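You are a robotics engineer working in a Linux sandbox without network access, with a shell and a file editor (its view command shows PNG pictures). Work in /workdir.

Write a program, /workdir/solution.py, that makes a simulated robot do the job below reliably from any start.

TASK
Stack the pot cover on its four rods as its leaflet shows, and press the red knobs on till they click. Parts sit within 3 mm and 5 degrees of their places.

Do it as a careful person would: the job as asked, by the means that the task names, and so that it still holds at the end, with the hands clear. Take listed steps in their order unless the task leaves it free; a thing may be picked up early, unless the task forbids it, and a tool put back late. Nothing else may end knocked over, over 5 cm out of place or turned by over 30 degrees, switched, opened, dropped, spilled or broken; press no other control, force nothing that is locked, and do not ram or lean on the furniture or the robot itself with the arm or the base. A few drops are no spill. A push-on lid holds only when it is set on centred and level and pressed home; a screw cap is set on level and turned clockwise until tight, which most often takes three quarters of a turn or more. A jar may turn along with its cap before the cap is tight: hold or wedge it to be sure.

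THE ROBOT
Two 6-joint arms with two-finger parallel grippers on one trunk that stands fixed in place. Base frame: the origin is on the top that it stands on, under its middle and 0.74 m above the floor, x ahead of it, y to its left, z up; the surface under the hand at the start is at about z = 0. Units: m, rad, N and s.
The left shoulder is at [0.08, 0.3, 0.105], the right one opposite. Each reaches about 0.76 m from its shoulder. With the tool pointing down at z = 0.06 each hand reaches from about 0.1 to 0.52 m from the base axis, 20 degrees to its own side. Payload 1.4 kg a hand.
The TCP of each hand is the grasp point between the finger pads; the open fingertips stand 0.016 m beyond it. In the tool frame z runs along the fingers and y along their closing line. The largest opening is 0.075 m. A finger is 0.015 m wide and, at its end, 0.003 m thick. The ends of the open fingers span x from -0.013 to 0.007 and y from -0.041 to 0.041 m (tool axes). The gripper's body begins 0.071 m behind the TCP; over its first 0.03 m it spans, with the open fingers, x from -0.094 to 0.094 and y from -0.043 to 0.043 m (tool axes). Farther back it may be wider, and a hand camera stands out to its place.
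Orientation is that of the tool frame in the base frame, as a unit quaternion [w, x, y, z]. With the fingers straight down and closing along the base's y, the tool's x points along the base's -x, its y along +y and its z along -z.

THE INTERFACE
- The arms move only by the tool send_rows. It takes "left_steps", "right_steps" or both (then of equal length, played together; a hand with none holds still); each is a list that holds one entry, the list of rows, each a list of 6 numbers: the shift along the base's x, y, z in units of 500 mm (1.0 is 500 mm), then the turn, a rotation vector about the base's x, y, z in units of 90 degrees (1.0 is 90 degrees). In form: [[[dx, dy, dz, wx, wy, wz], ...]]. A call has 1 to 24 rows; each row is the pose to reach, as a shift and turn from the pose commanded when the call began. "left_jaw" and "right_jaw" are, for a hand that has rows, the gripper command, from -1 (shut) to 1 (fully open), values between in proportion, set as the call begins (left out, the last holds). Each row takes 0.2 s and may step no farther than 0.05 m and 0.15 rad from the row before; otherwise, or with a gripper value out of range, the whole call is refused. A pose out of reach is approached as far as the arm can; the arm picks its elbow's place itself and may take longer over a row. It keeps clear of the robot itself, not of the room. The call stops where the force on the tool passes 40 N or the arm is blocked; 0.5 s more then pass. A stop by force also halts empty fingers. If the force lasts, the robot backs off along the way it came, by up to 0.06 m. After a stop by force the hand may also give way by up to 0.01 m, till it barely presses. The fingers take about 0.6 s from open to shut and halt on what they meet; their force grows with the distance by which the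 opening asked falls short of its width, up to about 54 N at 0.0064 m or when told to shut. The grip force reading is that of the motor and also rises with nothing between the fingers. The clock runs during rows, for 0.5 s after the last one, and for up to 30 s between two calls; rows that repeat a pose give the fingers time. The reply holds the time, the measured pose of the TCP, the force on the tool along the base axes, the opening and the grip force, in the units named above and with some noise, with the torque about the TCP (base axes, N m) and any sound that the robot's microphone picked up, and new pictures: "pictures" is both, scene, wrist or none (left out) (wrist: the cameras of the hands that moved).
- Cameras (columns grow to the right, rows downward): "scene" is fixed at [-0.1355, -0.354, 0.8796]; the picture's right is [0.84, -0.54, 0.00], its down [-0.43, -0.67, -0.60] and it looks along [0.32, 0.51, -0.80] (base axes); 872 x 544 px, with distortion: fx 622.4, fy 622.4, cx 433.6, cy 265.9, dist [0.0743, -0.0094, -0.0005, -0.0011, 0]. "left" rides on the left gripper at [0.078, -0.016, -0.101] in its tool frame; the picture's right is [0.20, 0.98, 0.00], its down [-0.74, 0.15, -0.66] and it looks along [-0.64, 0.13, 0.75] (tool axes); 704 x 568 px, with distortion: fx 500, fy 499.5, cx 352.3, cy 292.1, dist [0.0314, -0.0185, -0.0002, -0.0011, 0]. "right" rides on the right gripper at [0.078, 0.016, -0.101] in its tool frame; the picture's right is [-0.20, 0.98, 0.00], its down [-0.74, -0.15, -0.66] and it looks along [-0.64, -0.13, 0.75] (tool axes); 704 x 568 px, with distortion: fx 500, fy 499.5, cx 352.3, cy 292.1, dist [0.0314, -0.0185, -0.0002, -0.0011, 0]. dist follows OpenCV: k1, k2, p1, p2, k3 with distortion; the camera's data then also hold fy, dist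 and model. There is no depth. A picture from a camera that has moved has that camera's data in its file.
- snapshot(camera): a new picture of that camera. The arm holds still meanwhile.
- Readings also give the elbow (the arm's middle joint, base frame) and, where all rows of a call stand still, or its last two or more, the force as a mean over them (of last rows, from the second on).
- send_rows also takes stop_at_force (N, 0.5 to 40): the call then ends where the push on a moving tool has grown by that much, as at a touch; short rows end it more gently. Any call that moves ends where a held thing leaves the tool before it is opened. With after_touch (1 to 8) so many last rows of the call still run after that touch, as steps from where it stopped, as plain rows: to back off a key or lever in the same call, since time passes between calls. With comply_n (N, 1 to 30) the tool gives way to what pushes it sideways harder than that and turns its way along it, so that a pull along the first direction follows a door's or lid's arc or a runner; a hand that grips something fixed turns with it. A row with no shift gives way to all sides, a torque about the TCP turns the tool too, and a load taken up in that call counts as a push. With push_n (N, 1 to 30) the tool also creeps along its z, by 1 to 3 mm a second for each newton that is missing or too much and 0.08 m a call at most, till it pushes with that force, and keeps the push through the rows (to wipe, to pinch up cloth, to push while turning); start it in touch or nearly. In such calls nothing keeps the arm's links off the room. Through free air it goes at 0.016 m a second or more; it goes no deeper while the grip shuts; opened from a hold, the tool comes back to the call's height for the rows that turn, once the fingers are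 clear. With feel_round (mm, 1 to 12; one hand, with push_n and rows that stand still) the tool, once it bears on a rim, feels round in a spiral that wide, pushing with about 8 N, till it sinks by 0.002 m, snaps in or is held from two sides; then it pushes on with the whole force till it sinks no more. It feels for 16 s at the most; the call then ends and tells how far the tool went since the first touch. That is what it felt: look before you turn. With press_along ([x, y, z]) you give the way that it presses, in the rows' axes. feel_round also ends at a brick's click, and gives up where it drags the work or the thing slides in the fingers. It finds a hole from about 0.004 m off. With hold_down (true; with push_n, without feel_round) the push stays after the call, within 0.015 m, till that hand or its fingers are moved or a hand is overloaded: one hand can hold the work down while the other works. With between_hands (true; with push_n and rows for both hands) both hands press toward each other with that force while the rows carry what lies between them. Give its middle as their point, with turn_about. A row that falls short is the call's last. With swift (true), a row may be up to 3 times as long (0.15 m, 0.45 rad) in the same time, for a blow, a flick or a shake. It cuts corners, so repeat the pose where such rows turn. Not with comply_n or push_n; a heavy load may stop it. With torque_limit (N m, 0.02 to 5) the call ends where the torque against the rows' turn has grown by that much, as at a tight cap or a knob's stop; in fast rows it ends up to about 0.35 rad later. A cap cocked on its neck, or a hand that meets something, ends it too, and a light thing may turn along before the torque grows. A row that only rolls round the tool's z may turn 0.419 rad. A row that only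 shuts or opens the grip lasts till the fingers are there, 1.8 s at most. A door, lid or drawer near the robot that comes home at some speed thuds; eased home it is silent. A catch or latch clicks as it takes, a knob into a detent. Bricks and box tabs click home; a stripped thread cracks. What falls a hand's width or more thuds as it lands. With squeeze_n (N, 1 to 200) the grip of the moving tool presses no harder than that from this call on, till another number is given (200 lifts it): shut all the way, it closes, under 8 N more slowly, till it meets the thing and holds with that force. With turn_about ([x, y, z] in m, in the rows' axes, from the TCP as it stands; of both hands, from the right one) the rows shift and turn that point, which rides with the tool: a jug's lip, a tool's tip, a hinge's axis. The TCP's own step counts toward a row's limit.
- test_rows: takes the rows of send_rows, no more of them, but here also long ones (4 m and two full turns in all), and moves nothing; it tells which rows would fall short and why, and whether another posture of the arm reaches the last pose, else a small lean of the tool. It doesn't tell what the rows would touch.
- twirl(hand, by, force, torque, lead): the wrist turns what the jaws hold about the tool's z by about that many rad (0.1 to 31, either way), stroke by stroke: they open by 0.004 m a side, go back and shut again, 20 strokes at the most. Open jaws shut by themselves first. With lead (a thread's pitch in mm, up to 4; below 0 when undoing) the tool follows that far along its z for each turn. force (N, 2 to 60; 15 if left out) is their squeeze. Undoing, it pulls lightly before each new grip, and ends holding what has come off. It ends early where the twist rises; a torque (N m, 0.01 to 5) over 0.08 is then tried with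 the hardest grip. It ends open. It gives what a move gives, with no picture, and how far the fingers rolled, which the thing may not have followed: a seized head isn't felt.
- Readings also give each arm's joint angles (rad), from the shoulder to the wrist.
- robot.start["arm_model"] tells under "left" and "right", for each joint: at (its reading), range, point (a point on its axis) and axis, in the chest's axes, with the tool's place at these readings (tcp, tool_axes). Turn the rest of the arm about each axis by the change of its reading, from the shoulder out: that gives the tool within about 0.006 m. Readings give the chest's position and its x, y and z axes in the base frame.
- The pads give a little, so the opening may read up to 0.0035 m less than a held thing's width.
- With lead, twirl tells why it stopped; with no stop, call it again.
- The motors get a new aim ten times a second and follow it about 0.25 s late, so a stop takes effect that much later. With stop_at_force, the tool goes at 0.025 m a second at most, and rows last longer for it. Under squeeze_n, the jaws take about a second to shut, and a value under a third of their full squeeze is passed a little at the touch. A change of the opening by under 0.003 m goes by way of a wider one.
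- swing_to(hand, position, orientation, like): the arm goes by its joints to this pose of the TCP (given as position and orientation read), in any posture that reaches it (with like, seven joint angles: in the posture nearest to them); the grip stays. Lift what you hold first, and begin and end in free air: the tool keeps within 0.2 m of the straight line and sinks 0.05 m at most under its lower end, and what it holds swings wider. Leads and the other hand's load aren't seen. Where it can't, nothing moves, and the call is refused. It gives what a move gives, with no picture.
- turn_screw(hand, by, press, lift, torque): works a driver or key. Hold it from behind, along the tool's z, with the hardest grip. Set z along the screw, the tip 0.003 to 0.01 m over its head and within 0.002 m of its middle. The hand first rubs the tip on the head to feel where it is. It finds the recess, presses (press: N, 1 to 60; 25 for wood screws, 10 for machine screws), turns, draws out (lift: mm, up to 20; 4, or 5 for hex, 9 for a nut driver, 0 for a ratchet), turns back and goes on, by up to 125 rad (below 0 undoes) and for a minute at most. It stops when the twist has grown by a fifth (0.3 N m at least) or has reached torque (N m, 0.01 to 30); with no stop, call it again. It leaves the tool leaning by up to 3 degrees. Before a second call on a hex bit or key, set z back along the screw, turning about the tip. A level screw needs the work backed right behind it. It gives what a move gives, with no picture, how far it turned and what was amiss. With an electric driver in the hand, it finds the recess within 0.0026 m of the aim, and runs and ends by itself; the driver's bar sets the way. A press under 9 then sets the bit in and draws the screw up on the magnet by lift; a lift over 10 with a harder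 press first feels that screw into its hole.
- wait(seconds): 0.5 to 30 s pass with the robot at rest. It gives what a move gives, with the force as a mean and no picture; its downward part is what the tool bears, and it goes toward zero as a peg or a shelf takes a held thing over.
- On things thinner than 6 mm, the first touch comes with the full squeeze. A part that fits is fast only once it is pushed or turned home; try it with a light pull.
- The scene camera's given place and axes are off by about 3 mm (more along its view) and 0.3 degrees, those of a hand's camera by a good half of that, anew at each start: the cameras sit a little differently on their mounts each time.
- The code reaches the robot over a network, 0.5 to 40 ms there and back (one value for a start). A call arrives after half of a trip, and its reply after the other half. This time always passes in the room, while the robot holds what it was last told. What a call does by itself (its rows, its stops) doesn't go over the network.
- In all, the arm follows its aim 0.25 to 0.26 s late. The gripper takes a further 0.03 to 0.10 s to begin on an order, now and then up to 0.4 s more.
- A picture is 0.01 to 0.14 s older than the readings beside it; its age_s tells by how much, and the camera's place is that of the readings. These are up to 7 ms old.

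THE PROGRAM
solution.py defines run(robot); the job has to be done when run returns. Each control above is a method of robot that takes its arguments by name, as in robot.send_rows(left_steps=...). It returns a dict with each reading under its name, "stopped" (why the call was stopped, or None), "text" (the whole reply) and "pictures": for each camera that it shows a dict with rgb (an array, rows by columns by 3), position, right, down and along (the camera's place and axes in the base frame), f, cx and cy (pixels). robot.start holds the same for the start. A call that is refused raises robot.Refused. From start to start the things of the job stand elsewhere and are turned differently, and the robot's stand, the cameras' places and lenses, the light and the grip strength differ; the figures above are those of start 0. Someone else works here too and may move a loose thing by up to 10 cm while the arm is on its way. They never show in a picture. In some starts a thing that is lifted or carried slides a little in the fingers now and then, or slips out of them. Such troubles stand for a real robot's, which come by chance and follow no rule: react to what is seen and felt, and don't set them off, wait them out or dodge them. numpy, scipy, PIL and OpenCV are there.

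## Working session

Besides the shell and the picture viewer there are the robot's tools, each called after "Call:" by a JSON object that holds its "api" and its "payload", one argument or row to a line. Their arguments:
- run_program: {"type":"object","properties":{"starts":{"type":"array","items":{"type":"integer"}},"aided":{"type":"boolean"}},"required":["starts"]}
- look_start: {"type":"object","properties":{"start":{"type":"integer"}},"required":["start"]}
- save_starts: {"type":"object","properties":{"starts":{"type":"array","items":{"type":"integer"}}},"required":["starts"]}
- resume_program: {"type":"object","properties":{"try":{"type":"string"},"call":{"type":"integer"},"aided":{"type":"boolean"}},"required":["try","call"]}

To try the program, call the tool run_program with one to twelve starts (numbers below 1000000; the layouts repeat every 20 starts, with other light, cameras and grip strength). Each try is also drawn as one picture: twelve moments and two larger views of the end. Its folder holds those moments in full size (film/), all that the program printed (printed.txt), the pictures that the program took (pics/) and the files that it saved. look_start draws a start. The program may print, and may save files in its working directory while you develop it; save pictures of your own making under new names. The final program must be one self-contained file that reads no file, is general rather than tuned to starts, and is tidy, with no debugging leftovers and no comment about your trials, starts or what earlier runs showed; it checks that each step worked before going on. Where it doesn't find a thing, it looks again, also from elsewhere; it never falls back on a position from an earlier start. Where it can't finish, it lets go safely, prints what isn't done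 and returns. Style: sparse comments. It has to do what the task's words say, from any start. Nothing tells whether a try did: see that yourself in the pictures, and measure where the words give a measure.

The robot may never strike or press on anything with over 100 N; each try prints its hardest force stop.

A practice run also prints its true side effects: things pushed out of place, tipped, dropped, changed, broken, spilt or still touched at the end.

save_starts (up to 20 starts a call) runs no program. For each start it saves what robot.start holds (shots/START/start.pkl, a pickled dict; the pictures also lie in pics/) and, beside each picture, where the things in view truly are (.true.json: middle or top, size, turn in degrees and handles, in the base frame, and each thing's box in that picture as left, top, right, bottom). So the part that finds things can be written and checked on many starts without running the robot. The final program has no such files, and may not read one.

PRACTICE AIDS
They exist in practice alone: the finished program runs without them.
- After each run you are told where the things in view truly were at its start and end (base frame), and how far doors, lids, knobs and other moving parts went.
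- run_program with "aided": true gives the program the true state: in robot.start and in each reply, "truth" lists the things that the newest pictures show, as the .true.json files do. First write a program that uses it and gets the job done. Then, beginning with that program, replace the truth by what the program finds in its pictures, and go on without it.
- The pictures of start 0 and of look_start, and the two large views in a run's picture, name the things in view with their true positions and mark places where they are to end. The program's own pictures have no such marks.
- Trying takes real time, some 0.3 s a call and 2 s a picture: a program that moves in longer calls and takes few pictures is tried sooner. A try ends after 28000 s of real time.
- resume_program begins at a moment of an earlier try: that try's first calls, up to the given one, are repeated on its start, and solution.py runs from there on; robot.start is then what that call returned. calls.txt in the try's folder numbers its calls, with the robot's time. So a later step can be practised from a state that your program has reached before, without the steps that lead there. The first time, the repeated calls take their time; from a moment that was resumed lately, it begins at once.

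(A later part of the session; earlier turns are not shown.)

```bash
cd /workdir && cat src/00_head.py src/10_geom.py src/20_kin.py src/30_view.py
```

```text
"""Stacks the pot cover: yellow, blue and white slats over the four rods, then the red knobs.

The arms' readings are off by degrees, so each arm is calibrated against the cover's floor
with its own camera. Parts are located by fitting their edges, on the table and in the hand.
Poses are 4 x 4 matrices; units are m, rad and N.
"""
import dataclasses
import functools
import itertools

import cv2
import numpy as np
from scipy import ndimage
from scipy.linalg import block_diag
from scipy.spatial.transform import Rotation

LAYERS = ('yellow', 'blue', 'white', 'red')
SLAT_HALF = np.array([0.080, 0.014, 0.015])
HOLE_RADIUS = 0.0046
ROD_SPAN = 0.064
ROD_RADIUS = 0.004
ROD_TIP_RADIUS = 0.002
ROD_TOP = 0.131
FLOOR_HALF = 0.080
FLOOR_TOP = 0.0278
GROOVE = 0.0268
BRACKET = (0.0563, 0.0906, 0.020)
BOARD_MIDDLE = np.array([0.045, 0.0])
BOARD_HALF = np.array([0.16, 0.38])
BOARD_TOP = 0.012
BOARD_TINT = np.array([1.06, 1.0, 0.98])
CORNERS = np.array([[1, 1], [1, -1], [-1, -1], [-1, 1]])
X, Y, Z = np.eye(3)
DEG = np.pi / 180
# ---------------------------------------------------------------- geometry

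def unit(v):
    v = np.asarray(v, float)
    return v / np.maximum(np.linalg.norm(v, axis=-1, keepdims=True), 1e-12)


def shift(v):
    v = np.asarray(v, float)
    T = np.tile(np.eye(4), v.shape[:-1] + (1, 1))
    T[..., :3, 3] = v
    return T


def turn(w):
    w = np.asarray(w, float)
    T = np.tile(np.eye(4), w.shape[:-1] + (1, 1))
    T[..., :3, :3] = Rotation.from_rotvec(w.reshape(-1, 3)).as_matrix().reshape(w.shape + (3,))
    return T


def about(axis, angle):
    K = np.zeros((4, 4))
    K[:3, :3] = [[0, -axis[2], axis[1]], [axis[2], 0, -axis[0]], [-axis[1], axis[0], 0]]
    angle = np.asarray(angle, float)[..., None, None]
    return np.eye(4) + np.sin(angle) * K + (1 - np.cos(angle)) * (K @ K)


def inv(T):
    return np.linalg.inv(T)


def carry(T, points):
    return np.asarray(points) @ np.swapaxes(T[..., :3, :3], -1, -2) + T[..., None, :3, 3]


def nudged(T, d):
    """T shifted by d[:3] and turned about its own origin by d[3:], in the outer axes."""
    out = turn(d[..., 3:]) @ T
    out[..., :3, 3] = T[..., :3, 3] + d[..., :3]
    return out


def gap(A, B):
    """The nudge that takes A to B."""
    R = B[..., :3, :3] @ np.swapaxes(A[..., :3, :3], -1, -2)
    w = Rotation.from_matrix(R.reshape(-1, 3, 3)).as_rotvec().reshape(R.shape[:-1])
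    return np.concatenate([B[..., :3, 3] - A[..., :3, 3], w], -1)


def apart(A, B):
    return np.linalg.norm(A[..., :3, 3] - B[..., :3, 3], axis=-1)


def angle_between(a, b):
    return np.arccos(np.clip(np.sum(unit(a) * unit(b), -1), -1, 1))


class Box:
    def __init__(self, pose, half):
        self.pose = pose
        self.half = np.asarray(half, float)

    @classmethod
    def spanning(cls, low, high, frame=np.eye(4)):
        low, high = np.array(low, float), np.array(high, float)
        return cls(frame @ shift((low + high) / 2), np.abs(high - low) / 2)

    def corners(self):
        return carry(self.pose, np.array(list(itertools.product((-1, 1), repeat=3))) * self.half)

    def distance(self, points):
        pose = self.pose.astype(points.dtype)
        d = np.abs((points - pose[:3, 3]) @ pose[:3, :3]) - self.half.astype(points.dtype)
        out = np.maximum(d, 0)
        inner = np.maximum(np.maximum(d[..., 0], d[..., 1]), d[..., 2])
        return np.sqrt(np.einsum('...i,...i', out, out)) + np.minimum(inner, 0)


FACES = np.array([[0, 1, 3, 2], [4, 5, 7, 6], [0, 1, 5, 4], [2, 3, 7, 6], [0, 2, 6, 4], [1, 3, 7, 5]])


def hidden_by(solids, eye, points, pad=0.0):
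    """Which points lie behind one of the solids, each given by eight corners like a box's."""
    if not len(solids) or not len(points):
        return np.zeros(len(points), bool)
    solids = np.asarray(solids)
    quad = solids[:, FACES]
    normal = unit(np.cross(quad[:, :, 2] - quad[:, :, 0], quad[:, :, 3] - quad[:, :, 1]))
    outward = quad.mean(2) - solids.mean(1)[:, None]
    normal *= np.sign(np.sum(normal * outward, -1))[..., None]
    room = (np.sum(normal * (quad.mean(2) - eye), -1) + pad)[..., None]
    rate = normal @ (points - eye).T
    rate = np.where(np.abs(rate) < 1e-12, 1e-12, rate)
    enter = np.where(rate < 0, room / rate, -np.inf).max(1)
    leave = np.where(rate > 0, room / rate, np.inf).min(1)
    reach = 1 - 0.001 / np.linalg.norm(points - eye, axis=1)
    return ((enter < leave) & (enter > 0) & (enter < reach)).any(0)
# ---------------------------------------------------------------- kinematics

DOWN = np.diag([-1.0, 1.0, -1.0, 1.0])


class Chain:
    """One arm as its motors know it: heading, three pitches, a sideways lean and a roll."""

    def __init__(self, model, chest):
        used = [0, 1, 3, 4, 5, 6]
        at = np.array(model['at'])[used]
        point = np.array(model['point'])[used] + chest
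        way = np.sign(model['axis'][0][2])
        self.sign = np.array([way, 1, 1, 1, -way, -way])
        self.zero = np.array([0, 0, 0, 0, np.pi / 2, 0])
        self.used = used
        self.limits = np.sort((np.array(model['range'])[used].T - self.zero) * self.sign, 0)
        q = (at - self.zero) * self.sign
        self.base = np.r_[point[0, :2], point[1, 2]]
        ahead = np.array([np.cos(q[0]), np.sin(q[0]), 0])
        self.offset = (point[1] - self.base) @ ahead
        fore = point[3] - point[2]
        self.bend = np.arctan2(fore @ ahead, fore[2]) - q[1] - q[2]
        pitch = q[1:4].sum()
        neck = (point[4] - point[3]) @ (np.sin(pitch) * ahead + np.cos(pitch) * Z)
        self.lengths = np.array([np.linalg.norm(point[2] - point[1]), np.linalg.norm(fore), neck])
        self.tip = np.zeros(3)
        self.tip = carry(inv(self.pose(q)), [np.array(model['tcp']) + chest])[0]

    def angles(self, reading):
        return (np.array(reading)[self.used] - self.zero) * self.sign

    def joints(self, q):
        """Places of the shoulder, the elbow and the two wrist joints."""
        pitch = np.cumsum(q[..., 1:4], -1) + [0, self.bend, 0]
        start = np.zeros(q.shape[:-1] + (1,))
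        out = self.offset + np.cumsum(np.concatenate([start, self.lengths * np.sin(pitch)], -1), -1)
        up = np.cumsum(np.concatenate([start, self.lengths * np.cos(pitch)], -1), -1)
        return self.base + np.stack([out * np.cos(q[..., :1]), out * np.sin(q[..., :1]), up], -1)

    def pose(self, q):
        T = (about(Z, q[..., 0]) @ about(Y, q[..., 1:4].sum(-1) - np.pi)
             @ about(X, q[..., 4]) @ about(Z, q[..., 5]) @ DOWN)
        T[..., :3, 3] = self.joints(q)[..., 3, :] + T[..., :3, :3] @ self.tip
        return T

    def solve(self, T):
        """Joint angles for the poses, and the room left to the nearest limit (below 0: none)."""
        wrist = T[..., :3, 3] - T[..., :3, :3] @ self.tip - self.base
        heading = np.arctan2(wrist[..., 1], wrist[..., 0])
        local = about(Z, -heading) @ T @ DOWN
        up = local[..., :3, 2]
        lean = -np.arcsin(np.clip(up[..., 1], -1, 1))
        pitch = np.arctan2(up[..., 0], up[..., 2]) + np.pi
        roll = np.arctan2(local[..., 1, 0], local[..., 1, 1])
        a, b, c = self.lengths
        radius = np.hypot(wrist[..., 0], wrist[..., 1])
        out = radius - self.offset - c * np.sin(pitch)
        high = wrist[..., 2] - c * np.cos(pitch)
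        elbow = np.arccos(np.clip((out ** 2 + high ** 2 - a * a - b * b) / (2 * a * b), -1, 1))
        shoulder = np.arctan2(out, high) - np.arctan2(b * np.sin(elbow), a + b * np.cos(elbow))
        q = np.stack([heading, shoulder, elbow - self.bend,
                      pitch - shoulder - elbow + self.bend, lean, roll], -1)
        room = np.minimum(q - self.limits[0], self.limits[1] - q).min(-1)
        return q, np.minimum.reduce([room, (elbow - 0.45) / 2, 2.5 - elbow, (radius - 0.08) * 5])


class Calibration:
    """Maps joint readings to the true tool pose: zero errors, flex, the stand, the camera's mount."""

    SPREAD = np.r_[[0.012, 0.015, 0.018, 0.04, 0.045, 0.07], [0.001, 0.03, 0.04, 0.1, 0.1, 0.05],
                   [0.008] * 3, [0.008, 0.008, 0.01], [0.002] * 3, [0.004] * 3]
    SCATTER = np.diag(np.r_[[0.0002] * 3, [0.001] * 3] ** 2)

    def __init__(self, chain):
        self.chain = chain
        self.values = np.zeros(len(self.SPREAD))
        self.cov = np.diag(self.SPREAD ** 2)
        self.mounts = []
        self.given_mount = np.eye(4)
        self.sights = []

    def note_mount(self, mount):
        self.mounts.append(mount)
        self.given_mount = nudged(mount, gap(mount, np.array(self.mounts)).mean(0))

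    def tool(self, q, values=None):
        v = self.values if values is None else values
        joints = self.chain.joints(q)
        T = self.chain.pose(q)
        weight = joints[..., 3, :] + 0.05 * T[..., :3, 2] + 0.01 * T[..., :3, 0]
        frame = about(Z, q[..., 0]) @ about(Y, q[..., 1:4].sum(-1) - np.pi)
        axes = np.stack([frame[..., :3, 1]] * 3 + [frame[..., :3, 0], -T[..., :3, 2]], -2)
        lever = np.cross(axes, weight[..., None, :] - joints[..., [0, 1, 2, 3, 3], :])[..., 2]
        load = np.concatenate([0 * q[..., :1], -lever], -1)
        true = self.chain.pose(q + v[..., :6] + v[..., 6:12] * load)
        return nudged(shift(self.chain.base), v[..., 12:18]) @ shift(-self.chain.base) @ true

    def mount(self, values=None):
        return nudged(self.given_mount, (self.values if values is None else values)[..., 18:24])

    def camera(self, given):
        """True poses of the camera for its given ones, and their derivatives by the values."""
        q = self.chain.solve(given @ inv(self.given_mount))[0][..., None, :]
        v = self.values + np.vstack([0 * self.values, 1e-5 * np.eye(len(self.values))])
        T = self.tool(q, v) @ self.mount(v)
        slope = gap(T[..., :1, :, :], T[..., 1:, :, :]) / 1e-5
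        return T[..., 0, :, :], np.swapaxes(slope, -1, -2)

    def expect(self, given):
        pose, slope = self.camera(given)
        return pose, slope @ self.cov @ slope.T + self.SCATTER

    def learn(self, given, seen, information):
        weight = inv(inv(information + np.eye(6)) + self.SCATTER)
        self.sights.append((given, seen, weight))
        given, seen, weight = map(np.array, zip(*self.sights))
        trust = np.ones(len(given))
        for step in range(4):
            pose, slope = self.camera(given)
            miss = gap(pose, seen)
            if step:
                trust = 1 / (1 + np.einsum('ni,nij,nj->n', miss, weight, miss) / 20)
            lifted = np.swapaxes(slope, 1, 2) @ weight * trust[:, None, None]
            self.cov = inv((lifted @ slope).sum(0) + np.diag(self.SPREAD ** -2))
            pull = np.einsum('nij,nj->i', lifted, miss) - self.values / self.SPREAD ** 2
            self.values = self.values + self.cov @ pull

    def solve(self, true, passes=2):
        """Joint readings at which the tool truly has these poses, and the room to the limits."""
        wanted, room = self.chain.solve(true)
        q = wanted - self.values[:6]
        for _ in range(passes):
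            q = q + np.clip(wanted - self.chain.solve(self.tool(q))[0], -0.2, 0.2)
        return q, np.minimum(room, np.minimum(q - self.chain.limits[0], self.chain.limits[1] - q).min(-1))
# ---------------------------------------------------------------- pictures and edge fitting

STEP, DARK_LINE = 0, 1


def given_pose(picture):
    u, _, v = np.linalg.svd(np.array([picture['right'], picture['down'], picture['along']]).T)
    T = shift(picture['position'])
    T[:3, :3] = u @ v
    return T


def sample(image, uv, method=cv2.INTER_LINEAR):
    flat = np.clip(uv, -1e4, 1e4).astype(np.float32).reshape(-1, 2)
    padded = np.pad(flat, ((0, 512 - len(flat) % 512), (0, 0))).reshape(-1, 512, 2)
    out = cv2.remap(image, padded, None, method, borderMode=cv2.BORDER_REPLICATE)
    return out.reshape((-1,) + image.shape[2:])[:len(flat)].reshape(uv.shape[:-1] + image.shape[2:])


class View:
    """An undistorted picture, its camera's pose and the robot's solids that stand in the way."""

    def __init__(self, picture, pose, cov, robot):
        self.focal = np.array([picture['f'], picture.get('fy', picture['f'])])
        self.centre = np.array([picture['cx'], picture['cy']])
        rgb = np.asarray(picture['rgb'], np.uint8)
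        self.size = np.array(rgb.shape[1::-1])
        K = np.array([[self.focal[0], 0, self.centre[0]], [0, self.focal[1], self.centre[1]], [0, 0, 1]])
        dist = np.array(picture.get('dist', np.zeros(5)), float)
        maps = cv2.initUndistortRectifyMap(K, dist, None, K, rgb.shape[1::-1], cv2.CV_32FC1)
        flat = cv2.remap(rgb.astype(np.float32), *maps, cv2.INTER_CUBIC, borderMode=cv2.BORDER_REPLICATE)
        self.image = cv2.GaussianBlur(np.clip(flat, 0, 255), (0, 0), 0.7)
        self.colours = self.image
        self.given = given_pose(picture)
        self.pose = self.given if pose is None else pose
        self.cov, self.robot = cov, robot
        self._directions = None

    @property
    def eye(self):
        return self.pose[:3, 3]

    def project(self, points):
        local = (points - self.eye) @ self.pose[:3, :3]
        return local[..., :2] / np.maximum(local[..., 2:], 1e-3) * self.focal + self.centre

    def rays(self, uv):
        xy = (np.asarray(uv, float) - self.centre) / self.focal
        return unit(np.concatenate([xy, np.ones_like(xy[..., :1])], -1) @ self.pose[:3, :3].T)

    def at_height(self, uv, z):
        ray = self.rays(uv)
        return self.eye + ray * (z - self.eye[2]) / np.minimum(ray[..., 2:], -1e-3)

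    def scale(self, point):
        """Pixels per metre at a point."""
        return self.focal[0] / max((point - self.eye) @ self.pose[:3, 2], 0.03)

    def doubt(self, point):
        """Covariance that the camera's uncertain pose lends to a thing at a point."""
        lever = np.eye(6)
        lever[:3, 3:] = np.cross(np.eye(3), point - self.eye).T
        return lever @ self.cov @ lever.T

    def frames(self, points, border=5):
        uv = self.project(points)
        ahead = (points - self.eye) @ self.pose[:3, 2] > 0.02
        return ahead & ((uv > border) & (uv < self.size - 1 - border)).all(-1)

    def shows(self, points, solids=(), pad=0.002):
        seen = self.frames(points)
        seen[seen] = ~hidden_by(self.robot, self.eye, points[seen], pad)
        seen[seen] = ~hidden_by(solids, self.eye, points[seen])
        return seen

    def normals(self, edges):
        uv = self.project(edges[:, :3])
        along = unit(self.project(edges[:, :3] + 1e-4 * edges[:, 3:6]) - uv)
        return uv, along[:, ::-1] * [1, -1]

    def directions(self):
        """For eight directions, how near each pixel of the halved picture is to such an edge."""
        if self._directions is None:
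            small = np.sqrt(cv2.pyrDown(self.image) + 10)
            gx, gy = (cv2.Sobel(small, cv2.CV_32F, *d) / 8 for d in ((1, 0), (0, 1)))
            xx, yy, xy = (gx * gx).sum(2), (gy * gy).sum(2), (gx * gy).sum(2)
            power = xx + yy + 1e-6
            maps = []
            for a in np.arange(8) * np.pi / 8:
                c, s = np.cos(a), np.sin(a)
                share = (c * c * xx + s * s * yy + 2 * c * s * xy) / power
                edge = (share ** 6 * power / (power + 0.08)).astype(np.float32)
                maps.append(cv2.GaussianBlur(edge, (0, 0), 1.3) - cv2.blur(edge, (21, 21)) / 2)
            self._directions = np.array(maps)
        return self._directions

    def best_shifts(self, edges, reach, count=3):
        """The shifts in the picture, up to reach pixels, that lay the edges best on its own."""
        uv, normal = self.normals(edges)
        r = int(reach / 2) + 1
        maps = np.pad(self.directions(), ((0, 0), (r, r), (r, r)))
        way = np.round(np.arctan2(normal[:, 1], normal[:, 0]) / (np.pi / 8)).astype(int) % 8
        score = np.zeros((2 * r + 1, 2 * r + 1), np.float32)
        for k, (u, v) in zip(way, np.round(uv / 2).astype(int)):
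            score += maps[k, v:v + 2 * r + 1, u:u + 2 * r + 1]
        peaks = np.argwhere(score == ndimage.maximum_filter(score, 5))
        found = [(score[v, u] / len(edges), 2.0 * np.array([u - r, v - r])) for v, u in peaks]
        return sorted(found, key=lambda f: -f[0])[:count]

    def probe(self, edges, reach):
        """Across each edge point: the pixel, the normal, and the offset and strength of the edge found."""
        uv, normal = self.normals(edges)
        s = np.arange(-np.ceil(reach) - 4, np.ceil(reach) + 4.01, 0.5)
        across = uv[:, None] + normal[:, None] * s[:, None]
        along = (normal[:, ::-1] * [1, -1])[:, None]
        profile = sum(sample(self.image, across + k * along, cv2.INTER_CUBIC) for k in (-1, 0, 1)) / 3
        step = np.pad(np.linalg.norm(profile[:, 2:] - profile[:, :-2], axis=2), ((0, 0), (1, 1)))
        line = 10 * ndimage.gaussian_filter1d(profile.sum(2), 3, axis=1, order=2)
        e = np.where(edges[:, 6:7] == DARK_LINE, line, step)
        peak = (e >= np.roll(e, 1, 1)) & (e >= np.roll(e, -1, 1)) & (np.abs(s) <= reach)
        merit = np.sqrt(np.maximum(e, 0)) * peak * np.exp(-0.5 * (s / reach) ** 2)
        i, j = np.arange(len(e)), merit.argmax(1).clip(1, len(s) - 2)
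        a, b, c = e[i, j - 1], e[i, j], e[i, j + 1]
        offset = s[j] + np.clip(0.25 * (a - c) / np.minimum(a - 2 * b + c, -1e-6), -0.5, 0.5)
        return uv, normal, offset, np.where(merit[i, j] > 0, b, 0)


def segment(a, b, count, kind=STEP):
    """Edge points as rows of place, direction and kind."""
    a, b = np.array(a, float), np.array(b, float)
    f = (np.arange(count)[:, None] + 0.5) / count
    return np.hstack([a + f * (b - a), np.tile(np.r_[unit(b - a), kind], (count, 1))])


def ring(middle, radius, count):
    a = np.arange(count) * 2 * np.pi / count
    c, s, o = np.cos(a), np.sin(a), 0 * a
    return np.hstack([middle + radius * np.c_[c, s, o], np.c_[-s, c, o, o + STEP]])


def placed(pose, edges):
    return np.hstack([carry(pose, edges[:, :3]), edges[:, 3:6] @ pose[:3, :3].T, edges[:, 6:]])


def edges_in_view(view, outline, pose, solids=()):
    edges = placed(pose, outline(carry(inv(pose), [view.eye])[0]))
    return edges[view.shows(edges[:, :3], solids)], len(edges)


class Fit:
    """A thing's pose fitted to its edges. outline(eye) gives them in the thing's own frame."""

    def __init__(self, views, outline, pose, prior, cov, reaches, solids=()):
        self.match = self.share = self.count = 0
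        self.information = np.zeros((6, 6))
        self.pull = np.zeros(6)
        self.pose = pose
        belief = inv(cov)
        for reach in reaches:
            slopes, offsets, strengths, total = [], [], [], 0
            for view in views:
                edges, count = edges_in_view(view, outline, self.pose, solids)
                total += count
                if len(edges) < 4:
                    continue
                uv, normal, offset, strength = view.probe(edges, reach)
                moved = view.project(edges[:, None, :3] + 1e-5 * np.eye(3)) - uv[:, None]
                slope = np.einsum('nij,nj->ni', moved, normal) / 1e-5
                slopes.append(np.hstack([slope, np.cross(edges[:, :3] - self.pose[:3, 3], slope)]))
                offsets.append(offset)
                strengths.append(strength)
            if not slopes:
                self.match = self.share = self.count = 0
                return
            slope, offset, strength = map(np.concatenate, (slopes, offsets, strengths))
            clear = strength ** 2 / (strength ** 2 + 50)
            home, d = gap(self.pose, prior), np.zeros(6)
            for width in np.array([0.7, 0.45, 0.3, 0.22, 0.22]) * reach:
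                miss = offset - slope @ d
                weight = clear / (1 + (miss / width) ** 2) ** 2 / (2.5 * width) ** 2
                self.information = slope.T @ (slope * weight[:, None])
                d = np.linalg.solve(self.information + belief, slope.T @ (weight * offset) + belief @ home)
            miss = offset - slope @ d
            self.pose = nudged(self.pose, d)
            self.pull = slope.T @ (weight * miss)
            self.match = np.mean(clear * np.exp(-0.5 * (miss / 0.7) ** 2))
            self.count = len(miss)
            self.share = len(miss) / total
```

```bash
cd /workdir && cat src/40_floor.py src/45_parts.py
```

```text
# ---------------------------------------------------------------- the cover's floor

def flat_edges():
    near, far, top = BRACKET
    edges = [segment([s * GROOVE, -FLOOR_HALF, FLOOR_TOP], [s * GROOVE, FLOOR_HALF, FLOOR_TOP], 26, DARK_LINE)
             for s in (-1, 1)]
    for c, d in zip(CORNERS, np.roll(CORNERS, 1, 0)):
        edges.append(segment([*c * FLOOR_HALF, FLOOR_TOP], [*d * FLOOR_HALF, FLOOR_TOP], 30))
        edges.append(segment([*BOARD_MIDDLE + c * BOARD_HALF, BOARD_TOP],
                             [*BOARD_MIDDLE + d * BOARD_HALF, BOARD_TOP], 90 if c[0] == d[0] else 40))
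        for way in (1, -1):
            a, b, e = (c * np.array(p)[::way] for p in ([far, far], [far, near], [FLOOR_HALF + 0.002, near]))
            edges += [segment([*a, top], [*b, top], 6), segment([*b, top], [*e, top], 2)]
    return np.vstack(edges)


FLAT_EDGES = flat_edges()
FLOOR_BOX = Box.spanning([-FLOOR_HALF, -FLOOR_HALF, -0.05], [FLOOR_HALF, FLOOR_HALF, FLOOR_TOP])
ROD_BOXES = [Box.spanning([*c * ROD_SPAN - ROD_RADIUS, 0], [*c * ROD_SPAN + ROD_RADIUS, ROD_TOP])
             for c in CORNERS]
FLOOR_SOLIDS = np.array([box.corners() for box in [FLOOR_BOX] + ROD_BOXES])


def floor_outline(eye):
    edges = [FLAT_EDGES[~hidden_by(FLOOR_SOLIDS, eye, FLAT_EDGES[:, :3])]]
    for c in CORNERS * ROD_SPAN:
        toward = unit(eye[:2] - c)
        s = min(ROD_RADIUS / np.linalg.norm(eye[:2] - c), 0.99)
        for side in (-1, 1):
            e = c + ROD_RADIUS * (s * toward + side * np.sqrt(1 - s * s) * toward[::-1] * [-1, 1])
            edges.append(segment([*e, FLOOR_TOP + 0.003], [*e, ROD_TOP - 0.005], 22))
        edges.append(ring([*c, ROD_TOP], ROD_TIP_RADIUS, 8))
    return np.vstack(edges)


class Plan:
    """A grid over the table, to lay pictures flat on."""

    def __init__(self, cell, low=(0.0, -0.72), high=(0.66, 0.72)):
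        self.cell, self.low = cell, np.array(low)
        axes = [np.arange(a, b, cell) for a, b in zip(low, high)]
        self.xy = np.stack(np.meshgrid(*axes, indexing='ij'), -1)

    def flatten(self, view, image, z):
        points = np.dstack([self.xy, np.full(self.xy.shape[:2], z)])
        return sample(image, view.project(points)), view.frames(points, 3)

    def along(self, values, offsets):
        """For each cell, the mean of the values at these offsets from it."""
        cells = np.round(np.asarray(offsets) / self.cell).astype(int)
        r = np.abs(cells).max()
        padded = np.pad(values, r)
        h, w = values.shape
        return sum(padded[r + i:r + i + h, r + j:r + j + w] for i, j in cells) / len(cells)


def find_floor(view):
    """Looks for a light square on a dark board on a light table. Gives the evidence for it and its pose."""
    plan = Plan(0.004)
    red = cv2.GaussianBlur(np.log(view.image[..., 0] + 10), (0, 0), 1.0)
    layers = []
    for z, middle, half, way in ((FLOOR_TOP, 0, FLOOR_HALF, -1), (BOARD_TOP, BOARD_MIDDLE, BOARD_HALF, 1)):
        flat, inside = plan.flatten(view, red, z)
        slope = np.stack(np.gradient(cv2.GaussianBlur(flat, (0, 0), 1.0)), -1) * inside[..., None]
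        layers.append((way * slope, middle, half))
    found = []
    for yaw in np.arange(-24, 25, 2) * DEG:
        R = about(Z, yaw)[:2, :2]
        score = 0
        for slope, middle, half in layers:
            for c, d in zip(CORNERS, np.roll(CORNERS, 1, 0)):
                rise = np.clip(slope @ (R @ (c + d) / 2) / 0.12, -0.3, 1)
                score = score + plan.along(rise, (middle + np.linspace(c, d, 24) * half) @ R.T)
        best = np.unravel_index(score.argmax(), score.shape)
        found.append((score[best], shift([*plan.xy[best], 0]) @ about(Z, yaw)))
    cov = np.diag([0.01, 0.01, 0.003, 0.003, 0.003, 0.03]) ** 2
    fits = [Fit([view], floor_outline, pose, pose, cov + view.doubt(pose[:3, 3]),
                np.maximum(np.array([10, 7, 5, 3, 2, 1]) * view.scale(pose[:3, 3]) / 1000, 2))
            for _, pose in sorted(found, key=lambda f: -f[0])[:3]]
    best = max(fits, key=lambda fit: fit.match)
    floor = shift([*best.pose[:2, 3], 0]) @ about(Z, np.arctan2(best.pose[1, 0], best.pose[0, 0]))
    return (best.match - 0.3) * best.count, floor


def locate_camera(view, floor, cov, solids=()):
    """Corrects the view's pose by the floor's edges. Gives the pose seen and its information, or None."""
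    expected = view.pose
    frame = inv(expected) @ floor

    def outline(eye):
        eye = carry(inv(frame), [eye])[0]
        edges = floor_outline(eye)
        covered = hidden_by(solids, carry(floor, [eye])[0], carry(floor, edges[:, :3]), 0.001)
        return placed(frame, edges[~covered])

    edges, _ = edges_in_view(view, outline, expected)
    if len(edges) < 60:
        return None
    depth = np.median(np.linalg.norm(edges[:, :3] - view.eye, axis=1))
    doubt = view.focal[0] * np.sqrt(np.trace(cov[3:, 3:]) + np.trace(cov[:3, :3]) / depth ** 2)
    starts, reaches = [expected], (5, 3, 2, 2)
    if doubt > 3:
        axis, found = expected[:3, 2], []
        rolls = int(2.5 * np.sqrt(axis @ cov[3:, 3:] @ axis) / 0.03)
        for roll in np.arange(-rolls, rolls + 1) * 0.03:
            rolled = nudged(expected, np.r_[0, 0, 0, roll * axis])
            edges, _ = edges_in_view(view, outline, rolled)
            middle = view.project(edges[:, :3]).mean(0)
            for score, move in view.best_shifts(edges, min(2.5 * doubt + 6, 110)):
                swing = np.cross(view.rays(middle), view.rays(middle + move))
                found.append((score, nudged(rolled, np.r_[0, 0, 0, swing])))
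        starts += [pose for _, pose in sorted(found, key=lambda f: -f[0])[:4 if rolls else 1]]
        reaches = (14, 10, 8, 6, 4, 3, 2, 2) if rolls else (8, 6, 4, 3, 2, 2)
    fit = max((Fit([view], outline, start, expected, 2 * cov, reaches) for start in starts),
              key=lambda f: f.match)
    view.match = fit.match  # DBG
    if fit.match < 0.42 or fit.count < 60:
        return None
    view.pose = expected @ inv(fit.pose) @ expected
    unbiased = np.linalg.solve(fit.information + np.eye(6), fit.pull)
    return nudged(view.pose, -unbiased), fit.information
# ---------------------------------------------------------------- slats and knobs

KNOB_RADIUS = 0.013
KNOB_HALF = 0.0135
KNOB_PROFILE = ((0.013, 0.0), (0.013, 0.014), (0.011, 0.021), (0.0063, 0.0255), (0.0001, 0.027))
KNOB_HOLE = 0.004


def knob_surface(count):
    return np.vstack([ring([0, 0, z - KNOB_HALF], r, count)[:, :3] for r, z in KNOB_PROFILE])


KNOB_SURFACE = knob_surface(64)


def knob_outline(eye):
    along = unit(-eye)
    across = unit(np.cross(along, [0.36, 0.48, 0.8]))
    flat = (KNOB_SURFACE - eye) @ np.c_[across, np.cross(along, across), along]
    flat = flat[:, :2] / flat[:, 2:]
    hull = cv2.convexHull((1000 * flat).astype(np.float32), returnPoints=False)[:, 0]
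    hull = np.r_[hull, hull[0]]
    length = np.r_[0, np.cumsum(np.linalg.norm(np.diff(flat[hull], axis=0), axis=1))]
    length /= length[-1]
    before, here, after = (np.array([np.interp((np.arange(56) / 56 + d) % 1, length, column)
                                     for column in KNOB_SURFACE[hull].T]).T for d in (-0.01, 0, 0.01))
    edges = [np.c_[here, unit(after - before), np.full(len(here), STEP)]]
    if unit(eye + KNOB_HALF * Z)[2] < -0.15:
        edges.append(ring(-KNOB_HALF * Z, KNOB_HOLE, 12))
    return np.vstack(edges)


def slat_edges():
    found = []
    for axis, a, b in itertools.product(range(3), (-1, 1), (-1, 1)):
        ends = [np.roll([end, a, b], axis) * SLAT_HALF for end in (-1, 1)]
        found.append((np.roll([0, a, b], axis), segment(*ends, 9 if axis else 22)))
    return found


SLAT_EDGES = slat_edges()
SLAT_HOLES = np.array([[x * ROD_SPAN, 0, z * SLAT_HALF[2]] for x, z in CORNERS])


def bar_outline(eye):
    facing = np.sign(eye) * (np.abs(eye) > SLAT_HALF)
    return np.vstack([points for faces, points in SLAT_EDGES if (faces * facing > 0).any()])


def slat_outline(eye):
    return np.vstack([bar_outline(eye)] + [ring(hole, HOLE_RADIUS, 14) for hole in SLAT_HOLES
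                                           if unit(eye - hole)[2] * np.sign(hole[2]) > 0.15])


def balance(view, world):
    """Takes out of the view's colours the cast that the grey board shows."""
    grid = np.array(list(itertools.product(np.linspace(-0.95, 0.95, 20), np.linspace(-0.97, 0.97, 45))))
    points = carry(world.floor, np.c_[BOARD_MIDDLE + grid * BOARD_HALF, np.full(len(grid), BOARD_TOP)])
    points = points[view.shows(points, world.screens(), 0.008)]
    if len(points) > 20:
        grey = np.median(sample(view.image, view.project(points)), 0) + 1
        gain = np.clip(BOARD_TINT * grey[1] / grey, 0.82, 1.2)
        unclipped = np.clip((254 - view.image) / 15, 0, 1)
        view.colours = np.minimum(view.image * (1 + (gain - 1) * unclipped), 255).astype(np.float32)


def likeness(rgb, kind):
    """From 0 to 1, how well colours match a kind of part."""
    r, g, b = rgb[..., 0], rgb[..., 1], rgb[..., 2]
    if kind == 'red':
        margin = np.minimum((r - g) / (r + 12) - 0.33, (r + b - 2 * g) / (r + 12) - 0.2)
    elif kind == 'yellow':
        margin = np.minimum((2 * g - b - r) / (r + 12) - 0.11, (r - g) / (r + 12) + 0.08)
    elif kind == 'blue':
        margin = (b - r) / (b + 12) - 0.22
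    else:
        most = np.maximum(np.maximum(r, g), b)
        margin = np.minimum(0.18 - (most - np.minimum(np.minimum(r, g), b)) / (most + 12), (most - 70) / 200)
    return np.clip(0.5 + margin / 0.14, 0, 1)


@functools.cache
def part_skin(is_knob):
    return knob_surface(12) if is_knob else skin([Box(np.eye(4), SLAT_HALF).corners()], 0.011)


class Part:
    def __init__(self, kind, pose, match=0.0, sharpness=0.0):
        self.kind, self.pose = kind, pose
        self.match, self.sharpness = match, sharpness
        self.is_knob = kind == 'red'
        self.name = 'knob' if self.is_knob else kind + ' slat'
        self.half = np.array([KNOB_RADIUS, KNOB_RADIUS, KNOB_HALF]) if self.is_knob else SLAT_HALF
        self.outline = knob_outline if self.is_knob else slat_outline
        self.failures = []
        self.certain = True

    @property
    def skin(self):
        return part_skin(self.is_knob)

    def box(self):
        return Box(self.pose, self.half)

    def tilt(self):
        return np.arccos(np.clip(self.pose[2, 2] if self.is_knob else abs(self.pose[2, 2]), -1, 1))

    def colour_share(self, view, solids=()):
        """How much of it the view shows, and how much of that has its colour."""
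        grid = np.array(list(itertools.product(np.linspace(-1, 1, 3 if self.is_knob else 15), (-1, 0, 1), (-1, 1))))
        points = carry(self.pose, grid * self.half * ([0.45] * 3 if self.is_knob else [0.95, 0.5, 0.5]))
        seen = view.shows(points, solids)
        if not seen.any():
            return 0.0, 0.0
        return seen.mean(), likeness(sample(view.colours, view.project(points[seen])), self.kind).mean()


def face_up(part):
    """The part's frame, for a slat turned so that z is its uppermost face, and whether that has the holes."""
    if part.is_knob:
        return part.pose, True
    frames = part.pose @ about(X, np.arange(4) * np.pi / 2)
    k = frames[:, 2, 2].argmax()
    return frames[k], k % 2 == 0


def levelled(part):
    up = face_up(part)[0][:3, 2]
    return nudged(part.pose, np.r_[0, 0, 0, unit(np.cross(up, Z)) * angle_between(up, Z)])


def hole_evidence(view, pose, holes, solids):
    """Above 0 where the view shows dark holes at these places on the pose's z faces, below 0 where it shows none."""
    total = 0.0
    eye = carry(inv(pose), [view.eye])[0]
    for hole in holes:
        points = carry(pose, np.vstack([ring(hole, r, 10)[:, :3] for r in (0.0018, 0.009)]))
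        breadth = unit(eye - hole)[2] * np.sign(hole[2]) * 2 * HOLE_RADIUS * view.scale(points[0])
        if breadth > 1.5 and view.shows(points[:10], solids).all():
            light = sample(view.image, view.project(points)) + 10
            ratio = (np.median(light[:10], 0) / np.median(light[10:], 0)).min()
            total += min(breadth, 10) * np.clip((0.84 - ratio) / 0.14, -1, 1)
    return total


def rested(world, pose, points):
    points = carry(pose, points)
    return shift((world.ground(points) - points[:, 2]).max() * Z) @ pose


def leanings(world, pose, points):
    """The pose lying level and, where it overhangs the board's edge, leaning from it."""
    poses = [rested(world, pose, points)]
    local = carry(inv(world.floor) @ pose, points)[:, :2] - BOARD_MIDDLE
    outside = np.abs(local) - BOARD_HALF
    if outside.max(1).min() < 0.004 and outside.mean(0).max() > -0.008:
        k = outside.mean(0).argmax()
        edge = np.cross(Z, world.floor[:3, k] * np.sign(local[0, k]))
        reach = outside[:, k].max()
        angle = np.arcsin(min(BOARD_TOP / max(reach, 1e-3), 0.55))
        poses += [rested(world, nudged(pose, np.r_[0, 0, 0, angle * edge]), points),
                  shift(-BOARD_TOP * Z * (poses[0][2, 3] > 0.02)) @ poses[0]]
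    return poses


def unrest(world, poses, points):
    """How far poses are from lying on the ground: sunk into it, or with no support on one side."""
    points = carry(poses, points)
    height = np.minimum.reduce([points[..., 2], world.board().distance(points), world.cover()[0].distance(points)])
    sides = (points[0] - poses[0, :3, 3]) @ ring([0, 0, 0], 1, 8)[:, :3].T > -0.004
    support = np.where(sides, height[..., None], np.inf).min(1).max(1)
    return np.maximum(support, 0) + np.maximum(-height.min(1), 0)


def grounded(view, world, part):
    """Slides the part along the line of sight to where it rests. False if it then does not."""
    ray = part.pose[:3, 3] - view.eye
    blur = 0.002 + np.sqrt(view.doubt(part.pose[:3, 3])[2, 2])
    steps = np.linspace(-3, 3, 31)
    poses = shift(steps[:, None] * ray * (0.004 + 0.02 * np.linalg.norm(ray))) @ part.pose
    cost = steps ** 2 + (unrest(world, poses, part.skin) / blur) ** 2
    if cost.min() > 12:
        return False
    part.pose = poses[cost.argmin()]
    if face_up(part)[0][2, 2] > np.cos(3.5 * DEG):
        part.pose = levelled(part)
    poses = shift(np.linspace(-0.005, 0.005, 21)[:, None] * Z) @ part.pose
    part.pose = poses[(unrest(world, poses, part.skin) - 0.1 * poses[:, 2, 3]).argmin()]
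    return True


def slat_guesses(view, world, kind):
    """Places and headings at which a bar of the kind's colour stands out."""
    plan = Plan(0.004)
    if kind == 'white':
        image, z = np.log(view.image.min(2) + 20), 0.035
    else:
        image, z = likeness(view.colours, kind), 0.024
    flat, inside = plan.flatten(view, cv2.GaussianBlur(image, (0, 0), 1.0), z)
    flat = cv2.GaussianBlur(flat, (0, 0), 0.8)
    inside &= world.open_to_parts(plan.xy)
    yaws, scores = np.arange(0, 180, 6) * DEG, []
    for yaw in yaws:
        u, v = about(Z, yaw)[:2, :2].T
        line = plan.along(flat, np.linspace(-0.018, 0.018, 5)[:, None] * u)
        bar = plan.along(line, [-0.007 * v, 0 * v, 0.007 * v])
        sides = [plan.along(line, [s * (0.022 if kind == 'white' else 0.03) * v]) for s in (-1, 1)]
        rise = np.minimum(bar - sides[0], bar - sides[1]) + 0.15 * (2 * bar - sides[0] - sides[1])
        ends = plan.along(flat, [0.075 * u, -0.075 * u]) - plan.along(flat, [0.092 * u, -0.092 * u])
        scores.append(plan.along(np.tanh(2 * rise), [-0.055 * u, 0 * u, 0.055 * u]) + 0.4 * np.tanh(2 * ends))
    best = np.max(scores, 0) * inside
    peaks = np.argwhere((best == ndimage.maximum_filter(best, 13)) & (best > 0.25))
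    peaks = sorted(map(tuple, peaks), key=lambda p: -best[p])
    guesses = [shift([*plan.xy[p], z]) @ about(Z, yaws[np.argmax([s[p] for s in scores])]) for p in peaks]
    spine = np.linspace(-0.07, 0.07, 9)[:, None] * X
    leaflet = [world.leaflet().corners()]
    return [g for g in guesses if view.shows(carry(g, spine), leaflet).mean() > 0.5][:6 if kind == 'white' else 4]


def sharpness(view, fit):
    """About the inverse of the fit's error in millimetres."""
    middle = fit.pose[:3, 3]
    return fit.share ** 2 / (1000 / view.scale(middle) + 100 * np.sqrt(np.trace(view.doubt(middle)[:3, :3])))


def fit_slat(view, world, kind, starts, solids):
    """The slat that best explains the edges round the starting poses, or None."""
    cov = np.diag([0.012, 0.012, 0.002, 0.05, 0.05, 0.08]) ** 2 + view.doubt(starts[0][:3, 3])
    pixels = view.scale(starts[0][:3, 3]) / 1000
    found = []
    for start, yaw in itertools.product(starts, np.array([-4, 0, 4]) * DEG):
        pose = nudged(start, np.r_[0, 0, 0, 0, 0, yaw])
        edges, _ = edges_in_view(view, bar_outline, pose, solids)
        if len(edges) > 25:
            for score, move in view.best_shifts(edges, 16 * pixels, 3):
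                spot = view.at_height(view.project(pose[:3, 3]) + move, pose[2, 3])
                moved = shift(spot - pose[:3, 3]) @ pose
                found.append((score + 0.3 * Part(kind, moved).colour_share(view, solids)[1], moved))
    reaches = np.maximum(np.array([4, 3, 2, 1.5, 1, 1]) * pixels, 2)
    fits = [Fit([view], bar_outline, pose, pose, cov, reaches, solids)
            for _, pose in sorted(found, key=lambda f: -f[0])[:5]]
    if not fits or max(fit.match for fit in fits) < 0.3:
        return None
    pose = max(fits, key=lambda fit: fit.match).pose
    rolled = pose @ about(X, np.pi / 2)
    evidence = [hole_evidence(view, p, SLAT_HOLES, solids) for p in (pose, rolled)]
    pose = (pose, rolled)[int(evidence[1] > evidence[0])]
    fit = Fit([view], slat_outline, pose, pose, cov, reaches[2:], solids)
    colours = [Part(name, fit.pose).colour_share(view, solids)[1] for name in LAYERS[:3]]
    part = Part(LAYERS[np.argmax(np.multiply(colours, [1.5, 1.5, 1]))], fit.pose, fit.match, sharpness(view, fit))
    rests = grounded(view, world, part)
    part.info = (fit.match, fit.share, *evidence, max(colours), rests)  # DBG
    part.certain = max(evidence) > 2 or part.kind != 'white'
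    odd = not rests or face_up(part)[0][2, 2] < np.cos(32 * DEG)
    needed = 0.45 + 0.2 * (1 - fit.share) + 0.1 * (max(evidence) < 2) + 0.1 * (not part.certain) + 0.22 * odd
    return part if fit.match > needed and fit.share > 0.5 and max(evidence) > -2 and max(colours) > 0.45 else None


def knob_guesses(view, world):
    """Middles of the red blobs that have a knob's size."""
    red = ndimage.binary_fill_holes(likeness(view.colours, 'red') > 0.5)
    depth = cv2.distanceTransform(np.pad(red, 1).astype(np.uint8), cv2.DIST_L2, 5)[1:-1, 1:-1].copy()
    guesses = []
    while depth.max() > 3:
        v, u = np.unravel_index(depth.argmax(), depth.shape)
        radius = depth[v, u]
        cv2.circle(depth, (int(u), int(v)), int(1.3 * radius) + 1, 0, -1)
        spot = view.at_height([u, v], BOARD_TOP + KNOB_HALF)
        if 0.6 < radius / (KNOB_RADIUS * view.scale(spot)) < 1.6 and world.open_to_parts(spot[:2]):
            guesses.append((u, v))
    return guesses


def fit_knob(view, world, middle, solids):
    """The knob, upright, leaning or lying, that best explains the blob round a pixel."""
    spot = view.at_height(middle, BOARD_TOP + KNOB_HALF)
    pixels = view.scale(spot) / 1000
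    reaches = np.maximum(np.array([4, 3, 2, 1.2, 0.8, 0.8]) * pixels, 2)
    starts = [(np.eye(4), np.eye(3) * 1e-5, 0.06)]
    for heading in about(Z, np.arange(0, 360, 30) * DEG):
        swing = heading[:3, :3] @ np.diag([0.002, 0.1, 0.3]) ** 2 @ heading[:3, :3].T
        starts.append((heading @ about(Y, 97 * DEG), swing, 0))
        if pixels > 1.5:
            starts.append((heading @ about(Y, 40 * DEG), swing, -0.05))
    ray, fits = view.rays(middle), []
    for rotation, swing, bias in starts:
        cov = view.doubt(spot) + block_diag(0.003 ** 2 * np.eye(3) + 0.015 ** 2 * np.outer(ray, ray), swing)
        fit = Fit([view], knob_outline, shift(spot) @ rotation, shift(spot) @ rotation, cov, reaches, solids)
        fits.append((fit.match + bias + 0.015 * hole_evidence(view, fit.pose, [-KNOB_HALF * Z], solids), fit))
    fit = max(fits, key=lambda f: f[0])[1]
    part = Part('red', fit.pose, fit.match, sharpness(view, fit))
    rests = grounded(view, world, part)
    colour = part.colour_share(view, solids)[1]
    part.info = (fit.match, fit.share, fits[0][1].match, colour, rests)  # DBG
    return part if fit.match > (0.45 if rests else 0.7) and fit.share > 0.5 and colour > 0.6 else None


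def refit(view, part, starts, cov, solids):
    """The best fit of a part that is expected near the first of the poses, or else near another."""
    pixels = view.scale(starts[0][:3, 3]) / 1000
    reaches = np.maximum(np.array([4, 3, 2, 1.5, 1, 0.7, 0.7]) * pixels, 2)
    fits = [Fit([view], part.outline, starts[0], starts[0], cov, reaches[3:], solids)]
    fits += [Fit([view], part.outline, pose, pose, cov, reaches, solids) for pose in starts]
    enough = max(0.8 * fits[0].count, 12)
    return max(fits, key=lambda fit: fit.match * min(fit.count / enough, 1) - 3 * apart(fit.pose, starts[0]))


def find_parts(view, world, kinds=LAYERS):
    solids = world.screens(world.loose)
    found = [fit_knob(view, world, guess, solids) for guess in knob_guesses(view, world)]
    found += [fit_slat(view, world, part.kind, [part.pose], solids) for part in world.loose
              if not part.is_knob and part.colour_share(view, solids)[0] > 0.5]
    for kind in sorted(set(kinds) - {'red'}):
        for guess in slat_guesses(view, world, kind):
            middle = view.project(guess[:3, 3] - (0.012 if kind == 'white' else 0) * Z)
            starts = [shift(view.at_height(middle, pose[2, 3]) - pose[:3, 3]) @ pose
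                      for pose in leanings(world, guess, part_skin(False))]
            found.append(fit_slat(view, world, kind, starts, solids))
    parts = []
    for part in sorted(filter(None, found), key=lambda p: -p.match):
        if all(other.box().distance(part.pose[:3, 3]) > 0.004 for other in parts + world.stacked):
            parts.append(part)
    return parts
```

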